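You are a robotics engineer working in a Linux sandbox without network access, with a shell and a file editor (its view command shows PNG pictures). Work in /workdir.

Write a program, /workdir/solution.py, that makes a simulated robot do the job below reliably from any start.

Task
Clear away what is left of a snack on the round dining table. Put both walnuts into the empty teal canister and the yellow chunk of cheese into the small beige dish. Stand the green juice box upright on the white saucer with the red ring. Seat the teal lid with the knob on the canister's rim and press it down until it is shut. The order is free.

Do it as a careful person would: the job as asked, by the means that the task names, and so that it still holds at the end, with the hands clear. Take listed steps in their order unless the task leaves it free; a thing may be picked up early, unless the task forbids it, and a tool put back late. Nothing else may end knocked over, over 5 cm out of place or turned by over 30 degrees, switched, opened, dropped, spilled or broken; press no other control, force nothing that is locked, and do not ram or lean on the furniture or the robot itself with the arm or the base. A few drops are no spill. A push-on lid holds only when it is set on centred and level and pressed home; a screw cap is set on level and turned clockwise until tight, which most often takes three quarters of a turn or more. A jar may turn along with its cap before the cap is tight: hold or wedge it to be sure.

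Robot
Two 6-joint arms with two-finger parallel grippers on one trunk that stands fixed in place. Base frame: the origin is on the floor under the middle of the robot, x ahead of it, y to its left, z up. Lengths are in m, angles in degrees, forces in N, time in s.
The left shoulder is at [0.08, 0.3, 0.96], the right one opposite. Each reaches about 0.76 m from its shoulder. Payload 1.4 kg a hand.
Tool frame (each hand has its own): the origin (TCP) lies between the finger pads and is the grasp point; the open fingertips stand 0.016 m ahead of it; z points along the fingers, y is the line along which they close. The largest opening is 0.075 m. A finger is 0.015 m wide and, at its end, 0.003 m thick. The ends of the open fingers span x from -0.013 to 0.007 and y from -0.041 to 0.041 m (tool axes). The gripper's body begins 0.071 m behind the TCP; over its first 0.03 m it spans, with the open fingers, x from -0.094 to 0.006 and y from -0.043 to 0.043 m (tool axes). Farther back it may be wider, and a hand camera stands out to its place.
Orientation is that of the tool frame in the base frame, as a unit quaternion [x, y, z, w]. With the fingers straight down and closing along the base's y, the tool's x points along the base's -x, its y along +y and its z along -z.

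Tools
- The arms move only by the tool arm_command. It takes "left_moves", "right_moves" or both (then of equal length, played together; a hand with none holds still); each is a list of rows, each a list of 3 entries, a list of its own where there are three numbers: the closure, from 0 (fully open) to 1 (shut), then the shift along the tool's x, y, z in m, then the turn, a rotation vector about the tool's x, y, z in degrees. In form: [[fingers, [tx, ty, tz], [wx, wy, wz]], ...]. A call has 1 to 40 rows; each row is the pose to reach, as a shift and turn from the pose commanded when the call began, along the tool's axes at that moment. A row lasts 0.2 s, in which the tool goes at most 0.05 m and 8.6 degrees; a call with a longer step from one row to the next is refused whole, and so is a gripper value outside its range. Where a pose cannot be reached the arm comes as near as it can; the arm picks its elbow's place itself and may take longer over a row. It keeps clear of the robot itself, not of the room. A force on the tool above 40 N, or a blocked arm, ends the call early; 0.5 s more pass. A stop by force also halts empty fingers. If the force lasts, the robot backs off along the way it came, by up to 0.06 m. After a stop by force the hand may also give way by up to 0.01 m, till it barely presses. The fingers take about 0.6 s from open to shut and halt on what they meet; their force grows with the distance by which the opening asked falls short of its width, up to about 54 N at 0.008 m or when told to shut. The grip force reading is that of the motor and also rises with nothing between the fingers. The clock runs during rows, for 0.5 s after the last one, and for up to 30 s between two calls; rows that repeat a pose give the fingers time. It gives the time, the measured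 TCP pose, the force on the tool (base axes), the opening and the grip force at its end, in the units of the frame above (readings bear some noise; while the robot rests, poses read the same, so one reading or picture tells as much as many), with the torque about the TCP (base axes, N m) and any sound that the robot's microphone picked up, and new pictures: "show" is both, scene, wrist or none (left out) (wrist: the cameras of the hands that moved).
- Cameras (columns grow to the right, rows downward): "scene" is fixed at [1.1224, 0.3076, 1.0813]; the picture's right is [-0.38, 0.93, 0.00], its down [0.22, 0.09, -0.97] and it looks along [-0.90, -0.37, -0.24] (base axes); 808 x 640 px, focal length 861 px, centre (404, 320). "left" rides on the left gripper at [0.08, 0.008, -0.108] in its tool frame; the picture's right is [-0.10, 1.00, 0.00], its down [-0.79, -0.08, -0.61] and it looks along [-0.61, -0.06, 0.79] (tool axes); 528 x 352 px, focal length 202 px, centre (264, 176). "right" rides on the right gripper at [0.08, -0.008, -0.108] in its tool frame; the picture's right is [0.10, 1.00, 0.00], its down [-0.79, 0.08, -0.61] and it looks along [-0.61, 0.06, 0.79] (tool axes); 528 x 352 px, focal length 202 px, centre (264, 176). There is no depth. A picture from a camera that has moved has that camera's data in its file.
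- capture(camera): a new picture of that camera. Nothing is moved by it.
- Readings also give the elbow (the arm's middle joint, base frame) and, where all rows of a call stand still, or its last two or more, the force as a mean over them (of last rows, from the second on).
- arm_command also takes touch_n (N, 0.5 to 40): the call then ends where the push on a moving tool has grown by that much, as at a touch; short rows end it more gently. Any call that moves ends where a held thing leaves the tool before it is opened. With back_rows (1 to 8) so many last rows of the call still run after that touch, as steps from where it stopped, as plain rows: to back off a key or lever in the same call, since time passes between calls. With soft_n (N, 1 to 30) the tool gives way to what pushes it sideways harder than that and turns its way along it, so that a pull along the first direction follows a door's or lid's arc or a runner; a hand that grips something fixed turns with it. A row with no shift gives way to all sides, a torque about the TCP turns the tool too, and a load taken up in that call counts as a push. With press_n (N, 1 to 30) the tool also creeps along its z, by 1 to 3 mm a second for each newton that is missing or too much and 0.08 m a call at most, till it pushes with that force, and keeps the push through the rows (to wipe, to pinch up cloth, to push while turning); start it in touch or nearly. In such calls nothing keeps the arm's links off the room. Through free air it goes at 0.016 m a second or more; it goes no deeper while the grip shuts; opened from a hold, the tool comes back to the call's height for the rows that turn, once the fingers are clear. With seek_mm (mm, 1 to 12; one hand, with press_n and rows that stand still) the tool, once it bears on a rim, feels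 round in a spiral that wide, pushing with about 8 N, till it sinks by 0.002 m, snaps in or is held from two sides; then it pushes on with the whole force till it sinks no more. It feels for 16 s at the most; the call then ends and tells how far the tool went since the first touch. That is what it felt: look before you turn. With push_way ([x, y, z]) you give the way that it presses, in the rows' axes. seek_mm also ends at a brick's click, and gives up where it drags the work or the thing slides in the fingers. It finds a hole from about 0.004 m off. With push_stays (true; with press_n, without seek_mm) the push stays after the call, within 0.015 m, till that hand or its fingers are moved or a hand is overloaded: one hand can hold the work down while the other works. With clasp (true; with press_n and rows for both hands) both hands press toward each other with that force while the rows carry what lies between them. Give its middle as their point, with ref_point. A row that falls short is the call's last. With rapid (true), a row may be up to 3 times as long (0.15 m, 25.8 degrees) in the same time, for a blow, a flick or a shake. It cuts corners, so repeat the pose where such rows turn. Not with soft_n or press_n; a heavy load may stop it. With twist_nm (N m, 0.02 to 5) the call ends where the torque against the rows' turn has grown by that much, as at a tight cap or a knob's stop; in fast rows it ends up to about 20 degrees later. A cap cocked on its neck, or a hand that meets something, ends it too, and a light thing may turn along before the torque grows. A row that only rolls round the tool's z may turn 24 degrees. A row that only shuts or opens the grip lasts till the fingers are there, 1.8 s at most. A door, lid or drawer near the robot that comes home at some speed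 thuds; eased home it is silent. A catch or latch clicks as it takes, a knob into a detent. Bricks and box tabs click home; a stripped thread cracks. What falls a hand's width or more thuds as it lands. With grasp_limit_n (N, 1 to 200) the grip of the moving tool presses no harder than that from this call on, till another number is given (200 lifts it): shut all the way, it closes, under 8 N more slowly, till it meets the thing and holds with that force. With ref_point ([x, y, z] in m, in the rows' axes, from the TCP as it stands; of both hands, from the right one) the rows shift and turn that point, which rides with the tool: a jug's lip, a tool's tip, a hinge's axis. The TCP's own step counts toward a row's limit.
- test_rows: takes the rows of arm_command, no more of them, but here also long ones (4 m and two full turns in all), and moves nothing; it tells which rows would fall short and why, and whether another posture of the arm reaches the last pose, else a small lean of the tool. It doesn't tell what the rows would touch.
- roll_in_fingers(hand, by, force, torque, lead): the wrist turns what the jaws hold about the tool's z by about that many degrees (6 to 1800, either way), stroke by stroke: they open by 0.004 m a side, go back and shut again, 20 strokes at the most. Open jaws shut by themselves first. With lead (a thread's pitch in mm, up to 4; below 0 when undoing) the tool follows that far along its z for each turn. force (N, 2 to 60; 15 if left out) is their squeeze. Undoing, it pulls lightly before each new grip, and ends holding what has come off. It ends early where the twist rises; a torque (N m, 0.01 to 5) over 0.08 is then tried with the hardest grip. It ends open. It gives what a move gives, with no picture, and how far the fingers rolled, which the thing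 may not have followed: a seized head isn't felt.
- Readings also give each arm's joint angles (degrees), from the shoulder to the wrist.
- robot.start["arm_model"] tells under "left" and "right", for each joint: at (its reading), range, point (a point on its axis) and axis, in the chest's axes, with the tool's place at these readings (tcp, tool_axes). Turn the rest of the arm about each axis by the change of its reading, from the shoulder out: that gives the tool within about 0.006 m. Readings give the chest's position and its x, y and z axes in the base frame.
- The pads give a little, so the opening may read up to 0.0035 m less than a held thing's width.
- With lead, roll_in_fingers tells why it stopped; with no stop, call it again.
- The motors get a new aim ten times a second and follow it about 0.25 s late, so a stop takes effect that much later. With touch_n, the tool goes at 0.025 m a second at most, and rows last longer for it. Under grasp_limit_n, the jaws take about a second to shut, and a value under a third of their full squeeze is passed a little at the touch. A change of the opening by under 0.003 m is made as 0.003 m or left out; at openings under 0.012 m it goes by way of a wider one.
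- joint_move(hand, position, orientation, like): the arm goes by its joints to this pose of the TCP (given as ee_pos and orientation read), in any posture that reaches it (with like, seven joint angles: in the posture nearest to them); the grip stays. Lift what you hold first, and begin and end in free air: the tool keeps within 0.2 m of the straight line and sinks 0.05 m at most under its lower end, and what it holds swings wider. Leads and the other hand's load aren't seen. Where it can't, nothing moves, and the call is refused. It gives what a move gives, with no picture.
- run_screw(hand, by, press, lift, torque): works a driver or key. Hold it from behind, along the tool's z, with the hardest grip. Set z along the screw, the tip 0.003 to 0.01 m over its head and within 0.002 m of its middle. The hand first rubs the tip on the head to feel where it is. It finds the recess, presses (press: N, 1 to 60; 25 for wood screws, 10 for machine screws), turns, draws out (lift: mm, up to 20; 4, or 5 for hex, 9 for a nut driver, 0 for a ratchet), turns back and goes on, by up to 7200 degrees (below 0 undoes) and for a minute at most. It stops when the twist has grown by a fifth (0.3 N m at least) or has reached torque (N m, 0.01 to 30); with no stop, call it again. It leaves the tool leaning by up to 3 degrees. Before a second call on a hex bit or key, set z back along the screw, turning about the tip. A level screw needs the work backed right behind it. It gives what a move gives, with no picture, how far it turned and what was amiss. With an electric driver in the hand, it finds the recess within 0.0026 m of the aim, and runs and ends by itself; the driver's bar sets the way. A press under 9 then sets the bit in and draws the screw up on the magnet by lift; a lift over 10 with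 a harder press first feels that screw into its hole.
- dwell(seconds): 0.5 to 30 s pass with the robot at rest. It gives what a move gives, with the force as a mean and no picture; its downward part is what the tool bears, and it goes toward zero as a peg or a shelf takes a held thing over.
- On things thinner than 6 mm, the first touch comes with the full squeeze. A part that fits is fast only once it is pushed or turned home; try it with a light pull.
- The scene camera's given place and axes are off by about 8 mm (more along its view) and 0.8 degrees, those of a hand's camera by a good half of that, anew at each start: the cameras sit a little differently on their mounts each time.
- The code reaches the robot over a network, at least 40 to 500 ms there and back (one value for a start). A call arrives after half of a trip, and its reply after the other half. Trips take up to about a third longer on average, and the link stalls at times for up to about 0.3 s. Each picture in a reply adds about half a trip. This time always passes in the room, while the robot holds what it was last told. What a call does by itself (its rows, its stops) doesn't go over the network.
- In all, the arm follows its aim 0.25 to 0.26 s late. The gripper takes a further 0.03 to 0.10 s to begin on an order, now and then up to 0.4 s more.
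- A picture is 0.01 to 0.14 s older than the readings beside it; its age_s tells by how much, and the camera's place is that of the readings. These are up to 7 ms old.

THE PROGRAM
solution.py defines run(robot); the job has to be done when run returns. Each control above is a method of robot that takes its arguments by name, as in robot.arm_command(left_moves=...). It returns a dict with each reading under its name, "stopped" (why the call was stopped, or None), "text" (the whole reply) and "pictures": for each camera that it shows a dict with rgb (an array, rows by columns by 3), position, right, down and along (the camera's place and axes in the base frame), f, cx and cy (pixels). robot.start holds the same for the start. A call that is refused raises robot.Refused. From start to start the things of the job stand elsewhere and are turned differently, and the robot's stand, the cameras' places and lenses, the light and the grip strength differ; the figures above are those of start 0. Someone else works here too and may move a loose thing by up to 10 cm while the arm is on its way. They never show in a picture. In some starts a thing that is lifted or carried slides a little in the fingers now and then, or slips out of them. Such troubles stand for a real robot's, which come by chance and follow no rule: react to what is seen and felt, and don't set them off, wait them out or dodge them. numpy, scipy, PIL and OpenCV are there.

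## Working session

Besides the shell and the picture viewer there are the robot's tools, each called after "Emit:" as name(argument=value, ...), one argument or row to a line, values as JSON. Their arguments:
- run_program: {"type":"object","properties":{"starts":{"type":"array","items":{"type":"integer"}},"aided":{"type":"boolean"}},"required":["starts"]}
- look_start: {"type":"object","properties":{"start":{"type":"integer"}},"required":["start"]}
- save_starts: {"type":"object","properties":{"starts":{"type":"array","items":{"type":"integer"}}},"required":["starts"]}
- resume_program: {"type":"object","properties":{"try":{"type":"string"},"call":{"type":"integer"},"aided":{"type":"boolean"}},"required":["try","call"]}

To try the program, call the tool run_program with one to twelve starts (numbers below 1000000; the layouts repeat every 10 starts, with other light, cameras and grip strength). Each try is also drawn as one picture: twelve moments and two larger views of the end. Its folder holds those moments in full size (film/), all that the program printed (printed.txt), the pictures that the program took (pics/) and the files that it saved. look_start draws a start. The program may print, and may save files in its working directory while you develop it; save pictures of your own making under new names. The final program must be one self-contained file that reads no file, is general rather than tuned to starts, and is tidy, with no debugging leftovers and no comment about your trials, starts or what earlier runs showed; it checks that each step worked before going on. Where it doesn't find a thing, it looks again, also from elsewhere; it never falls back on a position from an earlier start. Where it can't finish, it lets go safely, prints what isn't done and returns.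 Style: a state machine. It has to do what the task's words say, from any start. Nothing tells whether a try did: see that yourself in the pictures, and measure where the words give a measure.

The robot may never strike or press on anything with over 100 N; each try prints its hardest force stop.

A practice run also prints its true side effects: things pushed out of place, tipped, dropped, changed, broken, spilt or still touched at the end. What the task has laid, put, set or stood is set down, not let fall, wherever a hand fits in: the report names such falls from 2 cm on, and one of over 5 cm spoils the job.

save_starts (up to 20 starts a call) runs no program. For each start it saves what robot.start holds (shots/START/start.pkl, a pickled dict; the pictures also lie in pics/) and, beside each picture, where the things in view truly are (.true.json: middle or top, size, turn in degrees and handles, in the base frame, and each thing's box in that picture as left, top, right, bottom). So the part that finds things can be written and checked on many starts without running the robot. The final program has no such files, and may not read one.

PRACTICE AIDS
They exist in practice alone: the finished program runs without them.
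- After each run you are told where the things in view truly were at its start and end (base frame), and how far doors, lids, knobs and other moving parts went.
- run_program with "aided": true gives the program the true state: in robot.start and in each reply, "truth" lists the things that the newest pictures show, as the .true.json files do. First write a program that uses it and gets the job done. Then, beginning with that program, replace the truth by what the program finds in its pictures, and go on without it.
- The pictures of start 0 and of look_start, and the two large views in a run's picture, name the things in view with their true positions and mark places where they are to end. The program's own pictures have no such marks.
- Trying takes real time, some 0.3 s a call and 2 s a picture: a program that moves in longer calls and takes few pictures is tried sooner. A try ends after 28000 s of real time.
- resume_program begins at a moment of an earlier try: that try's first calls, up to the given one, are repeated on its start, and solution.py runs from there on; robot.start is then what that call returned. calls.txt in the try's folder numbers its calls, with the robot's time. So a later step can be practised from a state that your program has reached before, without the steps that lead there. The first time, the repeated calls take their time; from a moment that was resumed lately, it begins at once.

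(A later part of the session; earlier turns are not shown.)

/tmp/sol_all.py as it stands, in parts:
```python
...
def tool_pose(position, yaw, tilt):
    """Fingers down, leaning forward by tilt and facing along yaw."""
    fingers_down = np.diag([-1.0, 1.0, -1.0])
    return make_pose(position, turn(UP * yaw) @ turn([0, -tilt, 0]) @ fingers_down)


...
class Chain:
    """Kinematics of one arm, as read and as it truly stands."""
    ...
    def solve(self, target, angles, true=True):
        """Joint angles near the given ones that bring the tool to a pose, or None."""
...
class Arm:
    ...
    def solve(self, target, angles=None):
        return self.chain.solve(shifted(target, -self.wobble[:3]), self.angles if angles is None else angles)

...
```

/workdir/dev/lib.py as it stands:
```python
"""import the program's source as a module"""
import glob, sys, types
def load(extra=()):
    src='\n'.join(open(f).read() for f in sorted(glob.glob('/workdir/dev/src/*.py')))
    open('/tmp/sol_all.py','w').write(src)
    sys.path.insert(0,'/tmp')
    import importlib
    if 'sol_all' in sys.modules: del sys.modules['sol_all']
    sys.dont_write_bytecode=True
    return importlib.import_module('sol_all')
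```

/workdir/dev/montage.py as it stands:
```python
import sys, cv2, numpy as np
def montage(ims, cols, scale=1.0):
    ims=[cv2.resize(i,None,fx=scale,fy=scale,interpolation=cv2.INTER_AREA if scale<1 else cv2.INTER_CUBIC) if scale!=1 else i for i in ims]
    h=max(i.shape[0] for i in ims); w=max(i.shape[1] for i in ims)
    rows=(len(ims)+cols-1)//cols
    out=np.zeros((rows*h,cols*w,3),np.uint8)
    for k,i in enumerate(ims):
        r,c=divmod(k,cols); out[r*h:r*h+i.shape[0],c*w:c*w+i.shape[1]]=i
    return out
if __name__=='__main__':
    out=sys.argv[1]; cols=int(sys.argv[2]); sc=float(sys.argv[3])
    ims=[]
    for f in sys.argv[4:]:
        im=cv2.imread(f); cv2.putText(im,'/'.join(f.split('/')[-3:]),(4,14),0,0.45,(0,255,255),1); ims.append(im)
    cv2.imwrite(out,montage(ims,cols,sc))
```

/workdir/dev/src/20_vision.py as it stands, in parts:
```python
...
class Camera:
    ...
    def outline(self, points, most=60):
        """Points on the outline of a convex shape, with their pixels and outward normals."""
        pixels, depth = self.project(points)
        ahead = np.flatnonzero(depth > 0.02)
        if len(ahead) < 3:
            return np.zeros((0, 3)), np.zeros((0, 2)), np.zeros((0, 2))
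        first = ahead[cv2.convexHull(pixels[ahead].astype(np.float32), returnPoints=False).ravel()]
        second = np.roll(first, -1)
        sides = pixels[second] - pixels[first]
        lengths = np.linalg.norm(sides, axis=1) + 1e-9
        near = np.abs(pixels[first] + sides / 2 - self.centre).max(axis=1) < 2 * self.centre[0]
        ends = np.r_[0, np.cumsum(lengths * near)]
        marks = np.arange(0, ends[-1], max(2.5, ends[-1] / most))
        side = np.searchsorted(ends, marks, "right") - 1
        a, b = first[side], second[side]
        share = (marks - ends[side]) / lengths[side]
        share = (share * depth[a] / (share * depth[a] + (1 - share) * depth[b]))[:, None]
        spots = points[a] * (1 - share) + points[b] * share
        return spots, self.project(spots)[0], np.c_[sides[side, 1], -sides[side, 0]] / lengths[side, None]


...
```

```bash
cd /workdir; sed -i 's/marks = np.arange(0, ends\[-1\], max/marks = np.arange(0, ends[-1] - 0.01, max/' dev/src/20_vision.py; python dev/t_world.py runs/007_start3/log.pkl
```

```text
left [-2.   1.2  7.5 -5.8  0.8  2.3] [0.3 0.9 0.4 2.9 3.7 5.8]
right [-7.  -1.8 11.   3.9 -4.1 -4. ] [0.3 0.9 0.4 3.2 3.4 5.9]
t 0.5811536312103271
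[769.4 -62.5]
0 left survey 0.6s ['juice box', 'lid', 'walnut', 'walnut', 'doily'] [-0.  -0.  -0.  -0.1 -0.1 -0.1]
     juice box:(45.7,-75.7,-73°) lid:(20.0,-13.7) walnut:(16.9,-18.4,1°) walnut:(-190.5,-403.0,-70°) doily:(-324.5,-51.4)
1 left survey 0.4s ['canister', 'lid'] [ 0.2 -0.2 -0.1  0.8  0.5 -0.1]
     juice box:(35.9,-49.8,-61°) lid:(7.1,-7.0) walnut:(9.6,-15.1,2°) walnut:(-198.0,-379.0,-56°) doily:(-329.7,-38.4) canister:(7.4,-9.2)
2 left survey 0.3s ['canister', 'lid', 'saucer', 'walnut'] [ 0.1 -0.   0.4  2.2 -0.6 -0. ]
     juice box:(-0.5,-25.1,-55°) lid:(0.1,-9.7) walnut:(-236.4,-354.5,-51°) doily:(-360.2,-19.2) canister:(-2.6,-7.7) saucer:(-5.1,-7.8) walnut:(-3.8,-7.1,-0°)
3 left survey 0.3s ['canister', 'juice box', 'saucer', 'walnut', 'dish'] [-0.8 -0.8  0.8  1.3  1.2 -0.5]
     juice box:(-1.5,-11.7,-44°) lid:(-0.1,-7.9) walnut:(-236.5,-342.9,-47°) doily:(-362.9,-13.3) canister:(-2.3,-7.1) saucer:(-3.8,-7.3) walnut:(-3.1,-7.0,-0°) dish:(-3.9,-9.4)
4 left survey 0.3s ['canister', 'juice box', 'lid', 'saucer', 'walnut', 'dish', 'doily'] [ 0.4 -0.2  0.7  0.7  1.   0.9]
     juice box:(-0.5,-10.1,-40°) lid:(-0.3,-5.8) walnut:(-235.2,-341.5,-47°) doily:(-364.6,-15.1) canister:(-2.0,-5.8) saucer:(-2.4,-6.2) walnut:(-2.2,-6.2,0°) dish:(-2.6,-8.3) doily:(226.5,170.2)
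5 left survey 0.3s ['canister', 'lid', 'saucer'] [ 0.5  0.4  0.2 -1.6  0.8  1.6]
     juice box:(-0.4,-9.7,-40°) lid:(-1.1,-5.2) walnut:(-234.5,-342.1,-47°) doily:(-364.8,-16.3) canister:(-2.7,-5.4) saucer:(-2.8,-5.7) walnut:(-2.7,-5.9,0°) dish:(-2.6,-8.0) doily:(225.9,171.6)
6 left survey 0.4s ['canister', 'saucer', 'walnut', 'doily'] [ 1.1  1.1 -0.4  1.2  1.1  0.8]
     juice box:(-1.2,-9.8,-40°) lid:(-1.5,-5.5) walnut:(-235.3,-342.2,-47°) doily:(-365.7,-16.5) canister:(-3.2,-5.6) saucer:(-3.4,-5.8) walnut:(-3.3,-6.0,0°) dish:(-3.4,-8.0) doily:(226.4,170.6)
7 right survey 0.5s ['canister', 'saucer', 'cheese', 'walnut', 'dish'] [-0.  -0.1  0.   0.1 -0.   0. ]
     juice box:(-0.8,-5.9,-40°) lid:(-1.2,-1.6) canister:(-2.8,-1.7) saucer:(-3.0,-2.0) walnut:(-2.9,-2.0,1°) dish:(-2.8,-4.1) doily:(227.0,174.7) cheese:(-1.6,-4.3,-1°)
8 right survey 0.3s ['dish', 'doily'] [-0.1 -0.3  0.2 -0.3  0.2  0.1]
     juice box:(0.7,-5.8,-40°) lid:(-1.3,-1.0) canister:(-2.6,-1.4) saucer:(-2.3,-1.9) walnut:(-2.5,-2.0,1°) dish:(-1.5,-4.2) doily:(227.8,176.0) cheese:(1.0,-5.4,-0°) doily:(-6.2,0.4)
9 right survey 0.2s ['juice box', 'saucer', 'walnut', 'dish', 'doily'] [-0.1 -0.1 -0.  -0.2  0.1 -0.3]
     juice box:(0.6,-4.3,-39°) lid:(-0.8,-0.5) canister:(-2.2,-0.9) saucer:(-2.0,-1.3) walnut:(-2.1,-1.4,0°) dish:(-1.5,-3.6) doily:(227.8,176.2) cheese:(1.0,-5.0,-1°) doily:(-6.6,-1.6)
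10 right survey 0.3s ['canister', 'juice box', 'saucer', 'walnut', 'walnut', 'dish', 'doily'] [-0.6  1.  -1.  -1.   0.3  1.3]
     juice box:(1.0,-4.1,-39°) lid:(-0.1,-0.8) canister:(-1.5,-1.1) saucer:(-1.6,-1.5) walnut:(-1.5,-1.5,1°) dish:(-0.9,-3.6) doily:(228.3,175.7) cheese:(1.6,-4.9,-1°) doily:(-5.2,-1.0) walnut:(1.9,0.8,-35°)
11 right survey 0.3s ['canister', 'juice box', 'lid', 'saucer', 'walnut', 'walnut', 'doily', 'doily'] [ 0.5 -0.   0.2 -0.6  0.1 -1.7]
     canister:(-1.8,-1.1) saucer:(-1.8,-1.6) walnut:(-1.8,-1.5,1°) dish:(-1.1,-3.8) doily:(227.9,175.5) cheese:(1.5,-5.2,-1°) doily:(-5.5,-0.2) walnut:(1.0,-0.0,-31°) juice box:(0.2,-2.9,-1°) lid:(-4.8,-2.5)
12 right survey 0.7s ['juice box', 'walnut', 'doily'] [-0.  -0.4  0.5  1.2 -0.5  0.5]
     canister:(-1.8,-0.8) saucer:(-1.6,-1.4) walnut:(-1.7,-1.3,1°) dish:(-0.9,-3.6) doily:(228.2,175.9) cheese:(1.7,-4.9,-0°) doily:(-5.1,0.1) walnut:(-0.2,0.1,-43°) juice box:(0.2,-2.6,-1°) lid:(-4.6,-2.0)
13 right survey 0.1s ['canister', 'juice box', 'lid', 'saucer', 'walnut', 'dish', 'doily', 'doily'] [ 0.8 -0.6  0.3 -0.9  1.1  0.6]
     canister:(-2.1,-0.6) saucer:(-2.0,-1.3) walnut:(-2.1,-1.1,1°) dish:(-1.3,-3.4) doily:(227.9,176.2) cheese:(1.4,-4.9,-0°) doily:(-5.3,0.4) walnut:(-0.2,0.4,-46°) juice box:(0.7,-2.9,-1°) lid:(-4.7,-0.7)
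14 left walnut 0.3s ['canister', 'saucer', 'walnut', 'doily'] [-0.2 -0.8  0.3  0.9 -0.2  0. ]
     canister:(-1.8,-0.5) saucer:(-1.8,-1.1) walnut:(-1.7,-1.0,2°) dish:(-1.1,-3.2) doily:(228.1,176.0) cheese:(1.3,-4.7,-1°) doily:(-5.5,0.0) walnut:(-0.0,0.4,-47°) juice box:(0.8,-2.8,-1°) lid:(-4.3,-0.7)
15 left walnut 0.3s ['canister', 'saucer', 'walnut'] [-0.   0.2 -0.2 -1.2 -0.2  1.2]
     canister:(-2.2,-0.0) saucer:(-1.9,-0.7) walnut:(-1.9,-0.9,2°) dish:(-0.8,-2.9) doily:(228.1,177.3) cheese:(2.0,-4.3,-0°) doily:(-5.2,1.0) walnut:(-0.1,1.2,-46°) juice box:(1.2,-2.4,-1°) lid:(-4.9,0.0)
16 left walnut 0.6s ['walnut'] [-0.3  0.   0.3  0.9  0.9 -0. ]
     canister:(-2.5,0.1) saucer:(-2.1,-0.6) walnut:(-2.2,-0.7,2°) dish:(-1.1,-2.8) doily:(227.9,177.5) cheese:(1.7,-4.2,-0°) doily:(-5.4,1.1) walnut:(0.6,1.6,-36°) juice box:(1.0,-2.3,-1°) lid:(-5.2,0.2)
17 left walnut 0.3s ['walnut', 'doily'] [ 0.4 -0.2  0.3  0.2 -0.1 -0.1]
     canister:(-2.9,0.2) saucer:(-2.6,-0.4) walnut:(-2.6,-0.5,2°) dish:(-1.5,-2.6) doily:(227.2,177.6) cheese:(1.3,-4.0,-0°) walnut:(-0.2,1.0,-12°) juice box:(0.6,-2.0,-1°) lid:(-5.7,0.2) doily:(1.3,9.5)
18 left lid 0.4s ['canister', 'lid', 'walnut', 'doily'] [ 0.4 -0.   0.2  0.7  1.1  1.2]
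     canister:(-3.4,0.2) saucer:(-3.0,-0.4) walnut:(-3.0,-0.5,2°) dish:(-2.1,-2.5) cheese:(0.6,-3.9,-0°) walnut:(-0.4,1.0,-11°) juice box:(-0.1,-2.0,-1°) lid:(-4.0,0.7) doily:(0.9,9.8) doily:(217.5,190.1)
19 left lid 0.3s ['lid', 'walnut'] [-0.1 -0.2  0.   0.3  0.8  0.9]
     canister:(-3.4,0.2) saucer:(-3.2,-0.4) walnut:(-3.1,-0.5,2°) dish:(-2.3,-2.5) cheese:(0.4,-3.9,-0°) walnut:(-0.7,0.7,-10°) juice box:(-0.3,-2.1,-1°) lid:(-4.1,0.8) doily:(0.4,9.8) doily:(216.7,190.9)
20 left canister 0.2s ['lid', 'saucer', 'walnut', 'walnut', 'dish'] [-0.7 -0.5  0.7  0.1 -0.3  0.5]
     canister:(-3.5,0.3) saucer:(-3.1,-0.2) walnut:(-3.3,-0.4,2°) dish:(-2.2,-2.4) cheese:(0.5,-3.8,-0°) walnut:(-0.5,0.6,-10°) juice box:(-0.2,-1.9,-1°) lid:(-4.2,1.1) doily:(0.7,9.7) doily:(216.8,191.4)
21 left canister 0.2s ['canister', 'juice box', 'lid', 'saucer', 'walnut', 'walnut', 'dish'] [0.5 0.3 0.1 0.2 3.1 1.8]
     canister:(-3.9,0.5) saucer:(-3.3,-0.0) walnut:(-3.6,-0.3,2°) dish:(-2.3,-2.3) cheese:(0.6,-3.7,-0°) walnut:(-0.9,1.0,-9°) juice box:(-0.1,-1.8,-0°) lid:(-4.3,1.3) doily:(0.3,10.3) doily:(216.5,191.1)
22 right walnut 0.2s ['canister', 'saucer', 'walnut', 'walnut'] [ 0.3 -0.1 -0.3  0.5 -0.3  0.6]
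     canister:(-3.9,0.6) saucer:(-3.4,-0.0) walnut:(-3.6,-0.2,2°) dish:(-2.3,-2.3) cheese:(0.8,-3.8,-0°) walnut:(-0.8,1.3,-10°) juice box:(-0.1,-1.8,-0°) lid:(-4.5,1.5) doily:(0.4,10.6) doily:(216.5,191.5)
23 right walnut 0.4s ['canister', 'walnut', 'walnut'] [-0.9  0.3  0.2 -0.1 -0.6  1.7]
     canister:(-4.0,0.6) saucer:(-3.5,-0.0) walnut:(-3.7,-0.2,3°) dish:(-2.5,-2.3) cheese:(0.6,-3.8,-0°) walnut:(-0.9,1.1,-10°) juice box:(-0.2,-1.8,-0°) lid:(-4.5,1.4) doily:(0.3,10.4) doily:(216.5,191.3)
24 right cheese chunk 0.3s ['lid', 'saucer', 'cheese', 'dish'] [ 0.2 -0.4 -0.1  1.6 -0.3  1.4]
     canister:(-3.8,0.9) saucer:(-3.2,0.2) walnut:(-3.5,0.1,3°) dish:(-2.1,-2.0) cheese:(1.1,-3.9,-0°) walnut:(-0.6,1.6,-10°) juice box:(0.1,-1.5,-0°) lid:(-4.4,1.8) doily:(0.6,10.8) doily:(216.6,191.9)
25 right cheese chunk 0.4s ['saucer', 'cheese', 'dish'] [-0.1 -0.2  0.1  2.4 -0.8  1.1]
     canister:(-3.7,1.0) saucer:(-3.1,0.3) walnut:(-3.3,0.2,3°) dish:(-1.9,-1.9) cheese:(1.6,-4.0,0°) walnut:(-0.5,1.7,-10°) juice box:(0.3,-1.4,-0°) lid:(-4.2,1.9) doily:(0.8,11.0) doily:(216.8,192.2)
26 right nut dish 0.3s ['canister', 'juice box', 'saucer', 'cheese', 'dish', 'doily', 'doily'] [-0.7  0.5 -0.5  1.4 -0.3 -1.5]
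     canister:(-3.7,1.2) saucer:(-3.0,0.5) walnut:(-3.3,0.3,3°) dish:(-1.6,-1.7) cheese:(1.6,-4.4,-0°) walnut:(-0.4,1.9,-10°) juice box:(0.6,-1.4,-0°) lid:(-4.3,2.2) doily:(-1.4,9.6) doily:(217.2,191.5)
27 right nut dish 0.3s ['juice box', 'saucer', 'cheese', 'dish', 'doily'] [-0.6  0.5 -0.2  1.6 -1.2 -1.5]
     canister:(-3.5,1.2) saucer:(-3.0,0.5) walnut:(-3.2,0.3,3°) dish:(-1.5,-1.8) cheese:(1.7,-4.8,-0°) walnut:(-0.3,1.7,-11°) juice box:(0.7,-1.7,0°) lid:(-4.1,2.1) doily:(-3.2,8.1) doily:(217.2,191.3)
28 right juice box 0.3s ['canister', 'juice box', 'saucer', 'cheese', 'dish', 'doily'] [-0.1  0.8  1.2  0.5  1.4  1.7]
     canister:(-3.4,0.9) saucer:(-3.0,0.2) walnut:(-3.2,0.1,2°) dish:(-1.8,-2.0) cheese:(1.0,-5.0,-0°) walnut:(-0.3,1.3,-11°) juice box:(0.7,-1.7,-0°) lid:(-3.9,1.7) doily:(-3.7,6.4) doily:(217.1,190.5)
29 right juice box 0.2s ['juice box', 'saucer', 'walnut', 'dish', 'doily'] [ 1.4 -1.1  0.8 -0.3  0.1 -2.1]
     canister:(-3.4,0.8) saucer:(-3.1,0.2) walnut:(-3.2,0.1,3°) dish:(-2.0,-2.1) cheese:(0.8,-5.1,-0°) walnut:(-0.5,1.2,-11°) juice box:(0.5,-1.6,0°) lid:(-3.9,1.6) doily:(-5.2,5.1) doily:(216.8,190.3)
30 right saucer 0.4s ['saucer', 'walnut', 'walnut'] [-0.   0.5 -0.3  0.3  0.8 -2.2]
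     canister:(-3.2,0.7) saucer:(-3.0,0.1) walnut:(-3.0,0.1,2°) dish:(-2.0,-2.1) cheese:(0.6,-5.1,-0°) walnut:(-0.3,1.3,-11°) juice box:(0.4,-1.7,0°) lid:(-3.6,1.4) doily:(-5.3,4.9) doily:(217.0,190.1)
31 right saucer 0.4s ['saucer', 'walnut', 'walnut', 'doily'] [ 0.3  0.1 -0.1 -1.5  1.2 -2.1]
     canister:(-3.4,0.8) saucer:(-3.1,0.2) walnut:(-3.2,0.2,2°) dish:(-2.0,-2.1) cheese:(0.6,-5.0,-0°) walnut:(-0.3,1.7,-11°) juice box:(0.4,-1.6,0°) lid:(-3.8,1.6) doily:(-5.3,5.0) doily:(221.9,182.9)
```

View /tmp/w0.png

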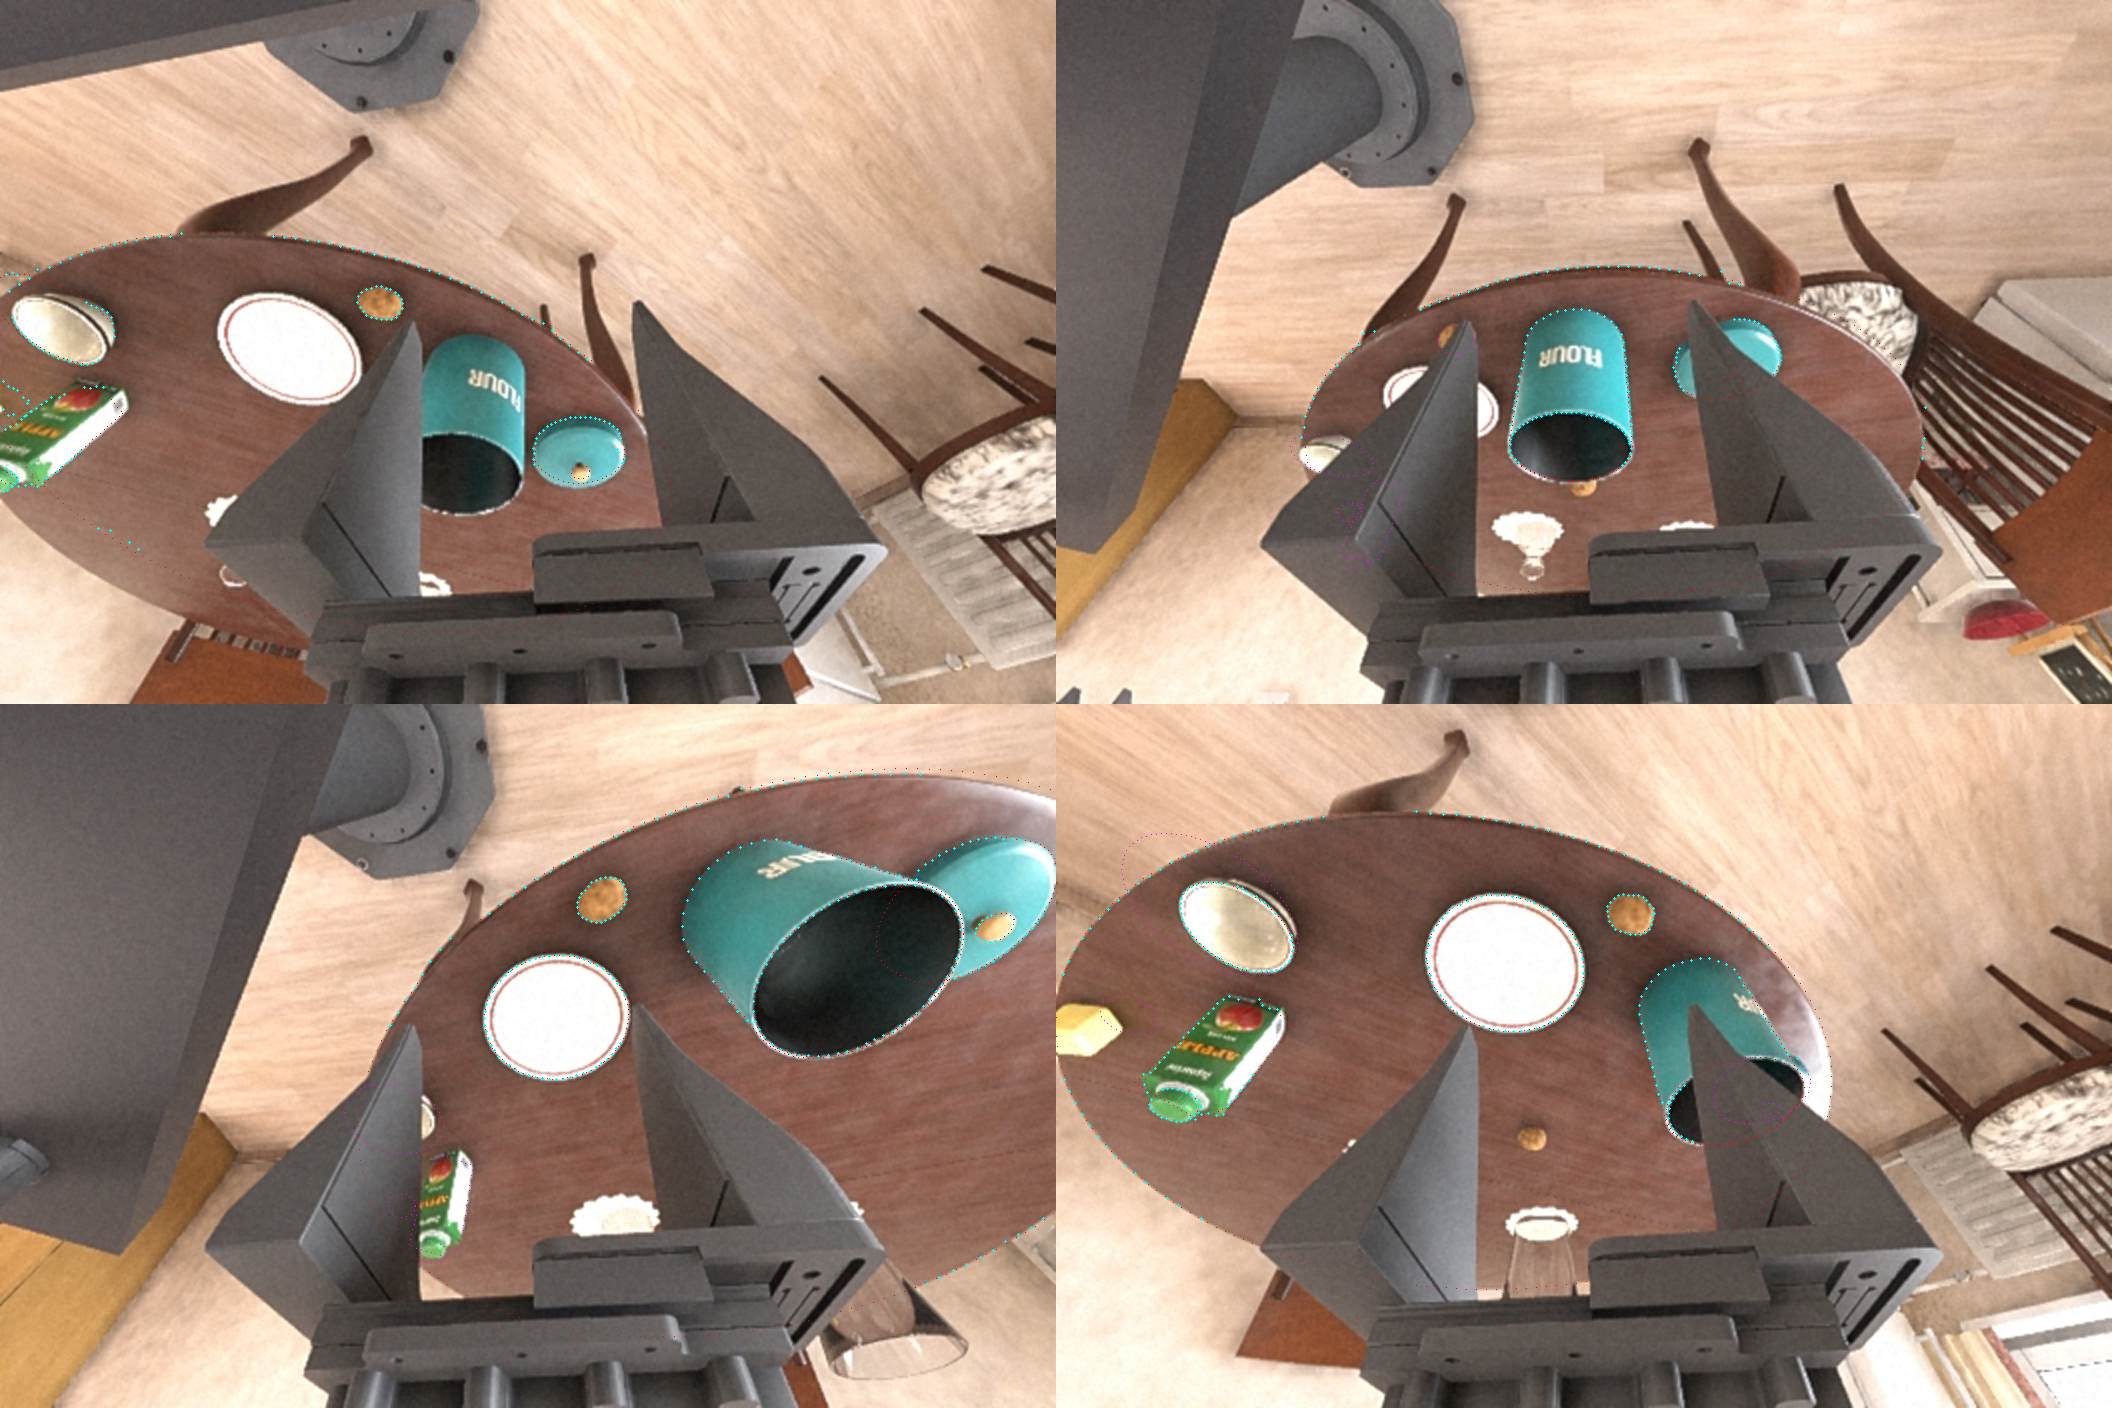

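View /tmp/w6.png

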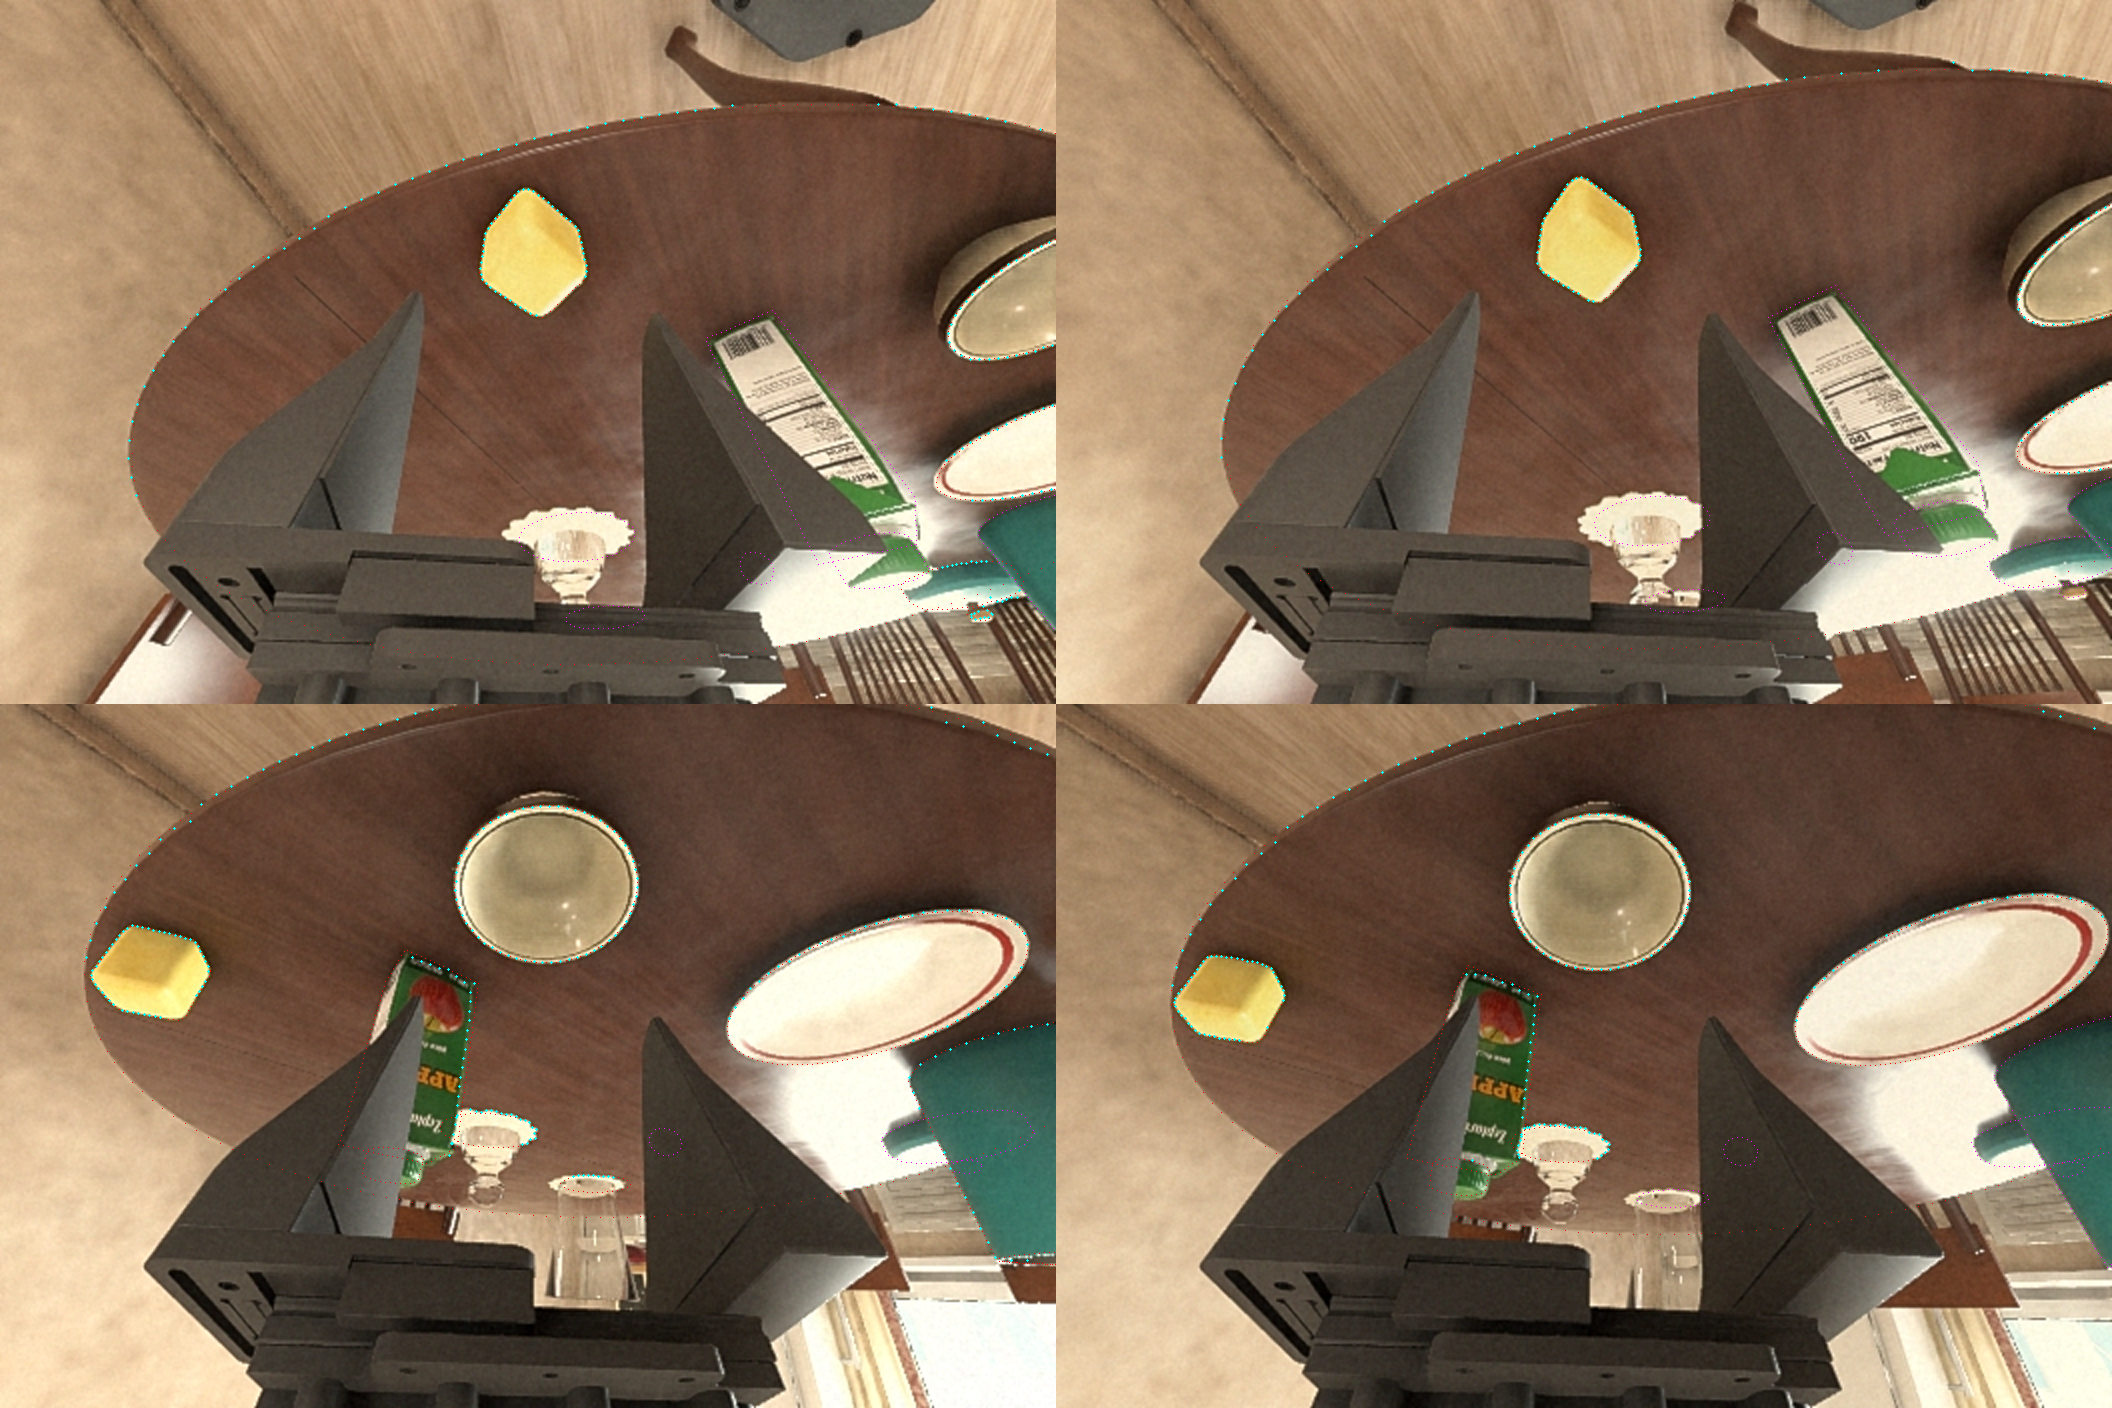

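```bash
cd /workdir
python - <<'EOF'
import sys,pickle,time; sys.path.insert(0,'dev')
import numpy as np
from lib import load
S=load(); np.set_printoptions(precision=3,suppress=True,linewidth=160)
st=pickle.load(open('shots/0/start.pkl','rb'))
c=S.Chain(st,'left'); print(np.degrees(c.limits)); print(c.pivots); print(c.axes); print(c.home_tool)
t=time.time()
for k in range(100): q=c.solve(S.tool_pose([.5,.1,.8],-.3,.4),c.home)
print((time.time()-t)*10,'ms',np.degrees(q))
t=time.time()
for k in range(100): q=c.solve(S.tool_pose([.5,.1,.8],-.3,.4),c.home,False)
print((time.time()-t)*10,'ms')
import json,glob
for n in range(10):
    T={}
    for f in glob.glob(f'shots/{n}/pics/*.true.json')+glob.glob(f'shots/{n+10}/pics/*.true.json')+glob.glob(f'shots/{n+20}/pics/*.true.json'):
        d=json.load(open(f)); d=d if isinstance(d,list) else d.get('things',d)
        for t in d: T[(t['name'],tuple(np.round(t['centre'][:2],2)))]=t
    print(n,' '.join(f"{k[0].split()[-1][:5]}({k[1][0]:.2f},{k[1][1]:.2f}){t['yaw']:.0f}" for k,t in sorted(T.items()) if t['size'][0]>.029 and 'doily' not in k[0]))
EOF
```

```text
[[-148.  -88.    2.  -88.    2. -118.]
 [ 173.  118.  175.   88.  178.  118.]]
[[0.06  0.3   0.919]
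 [0.08  0.3   0.96 ]
 [0.199 0.299 1.196]
 [0.441 0.298 1.126]
 [0.48  0.298 1.052]
 [0.441 0.299 1.017]]
[[ 0.     0.    -1.   ]
 [ 0.004  1.     0.   ]
 [ 0.004  1.     0.   ]
 [ 0.004  1.     0.   ]
 [ 1.    -0.004 -0.001]
 [ 0.001 -0.007  1.   ]]
[[-1.     0.009 -0.001  0.397]
 [ 0.009  1.     0.007  0.3  ]
 [ 0.001  0.007 -1.     0.886]
 [ 0.     0.     0.     1.   ]]
1.773228645324707 ms [24.838 44.172 85.652 27.439 92.97   7.052]
0.8659887313842773 ms
0 canis(0.48,0.16)44 chunk(0.50,-0.25)-5 paper(0.70,-0.24)-52 box(0.39,-0.20)165 lid(0.59,0.25)-45 dish(0.43,-0.30)-101 sauce(0.37,-0.04)59 walnu(0.42,0.07)145 walnu(0.63,-0.09)-94
1 canis(0.57,0.15)51 chunk(0.47,-0.38)-115 paper(0.74,-0.20)-52 box(0.41,-0.15)-50 lid(0.63,0.28)-45 dish(0.42,-0.30)-92 sauce(0.48,-0.02)115 walnu(0.38,0.12)51 walnu(0.60,0.03)-54
2 canis(0.52,0.04)-39 chunk(0.55,-0.29)132 paper(0.74,-0.27)-52 box(0.40,-0.21)35 lid(0.63,0.21)-45 dish(0.42,-0.39)6 sauce(0.42,-0.07)-43 walnu(0.41,0.11)-151 walnu(0.53,-0.16)-101
3 canis(0.46,0.22)-136 chunk(0.42,-0.35)77 paper(0.70,-0.16)-52 box(0.43,-0.21)-119 lid(0.59,0.32)-45 dish(0.33,-0.15)-136 sauce(0.40,0.04)-45 walnu(0.35,0.15)-111 walnu(0.64,0.03)70
4 canis(0.46,0.17)-50 chunk(0.52,-0.21)-63 paper(0.70,-0.24)-52 box(0.49,-0.15)145 lid(0.59,0.25)-45 dish(0.36,-0.26)29 sauce(0.40,-0.05)146 walnu(0.38,0.10)-43 walnu(0.58,-0.11)-108
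5 canis(0.52,0.12)-131 chunk(0.39,-0.24)130 paper(0.70,-0.24)-52 box(0.49,-0.25)-27 lid(0.59,0.25)-45 dish(0.40,-0.39)-129 sauce(0.41,-0.05)123 walnu(0.45,0.22)0 walnu(0.56,-0.08)-7
6 canis(0.40,0.22)137 chunk(0.39,-0.30)49 paper(0.66,-0.20)-52 box(0.32,-0.11)149 lid(0.56,0.28)-45 dish(0.44,-0.20)145 table(0.73,-0.09)-35 sauce(0.36,0.02)-134 walnu(0.33,0.15)-128 walnu(0.54,-0.09)161
7 canis(0.48,0.18)-52 chunk(0.49,-0.41)-143 paper(0.70,-0.24)-52 box(0.46,-0.30)-79 lid(0.59,0.25)-45 dish(0.35,-0.25)-178 sauce(0.37,-0.04)59 walnu(0.40,0.10)112 walnu(0.52,0.02)55
8 canis(0.47,0.16)-149 chunk(0.39,-0.33)148 paper(0.70,-0.24)-52 box(0.46,-0.22)-6 lid(0.59,0.25)-45 dish(0.33,-0.20)158 sauce(0.41,-0.06)-23 walnu(0.33,0.05)36 walnu(0.60,0.06)138
9 canis(0.53,0.04)137 chunk(0.55,-0.27)96 paper(0.74,-0.27)-52 box(0.46,-0.22)-90 lid(0.63,0.21)-45 dish(0.40,-0.34)-147 sauce(0.43,-0.06)-45 walnu(0.41,0.07)-178 walnu(0.57,-0.10)60
```

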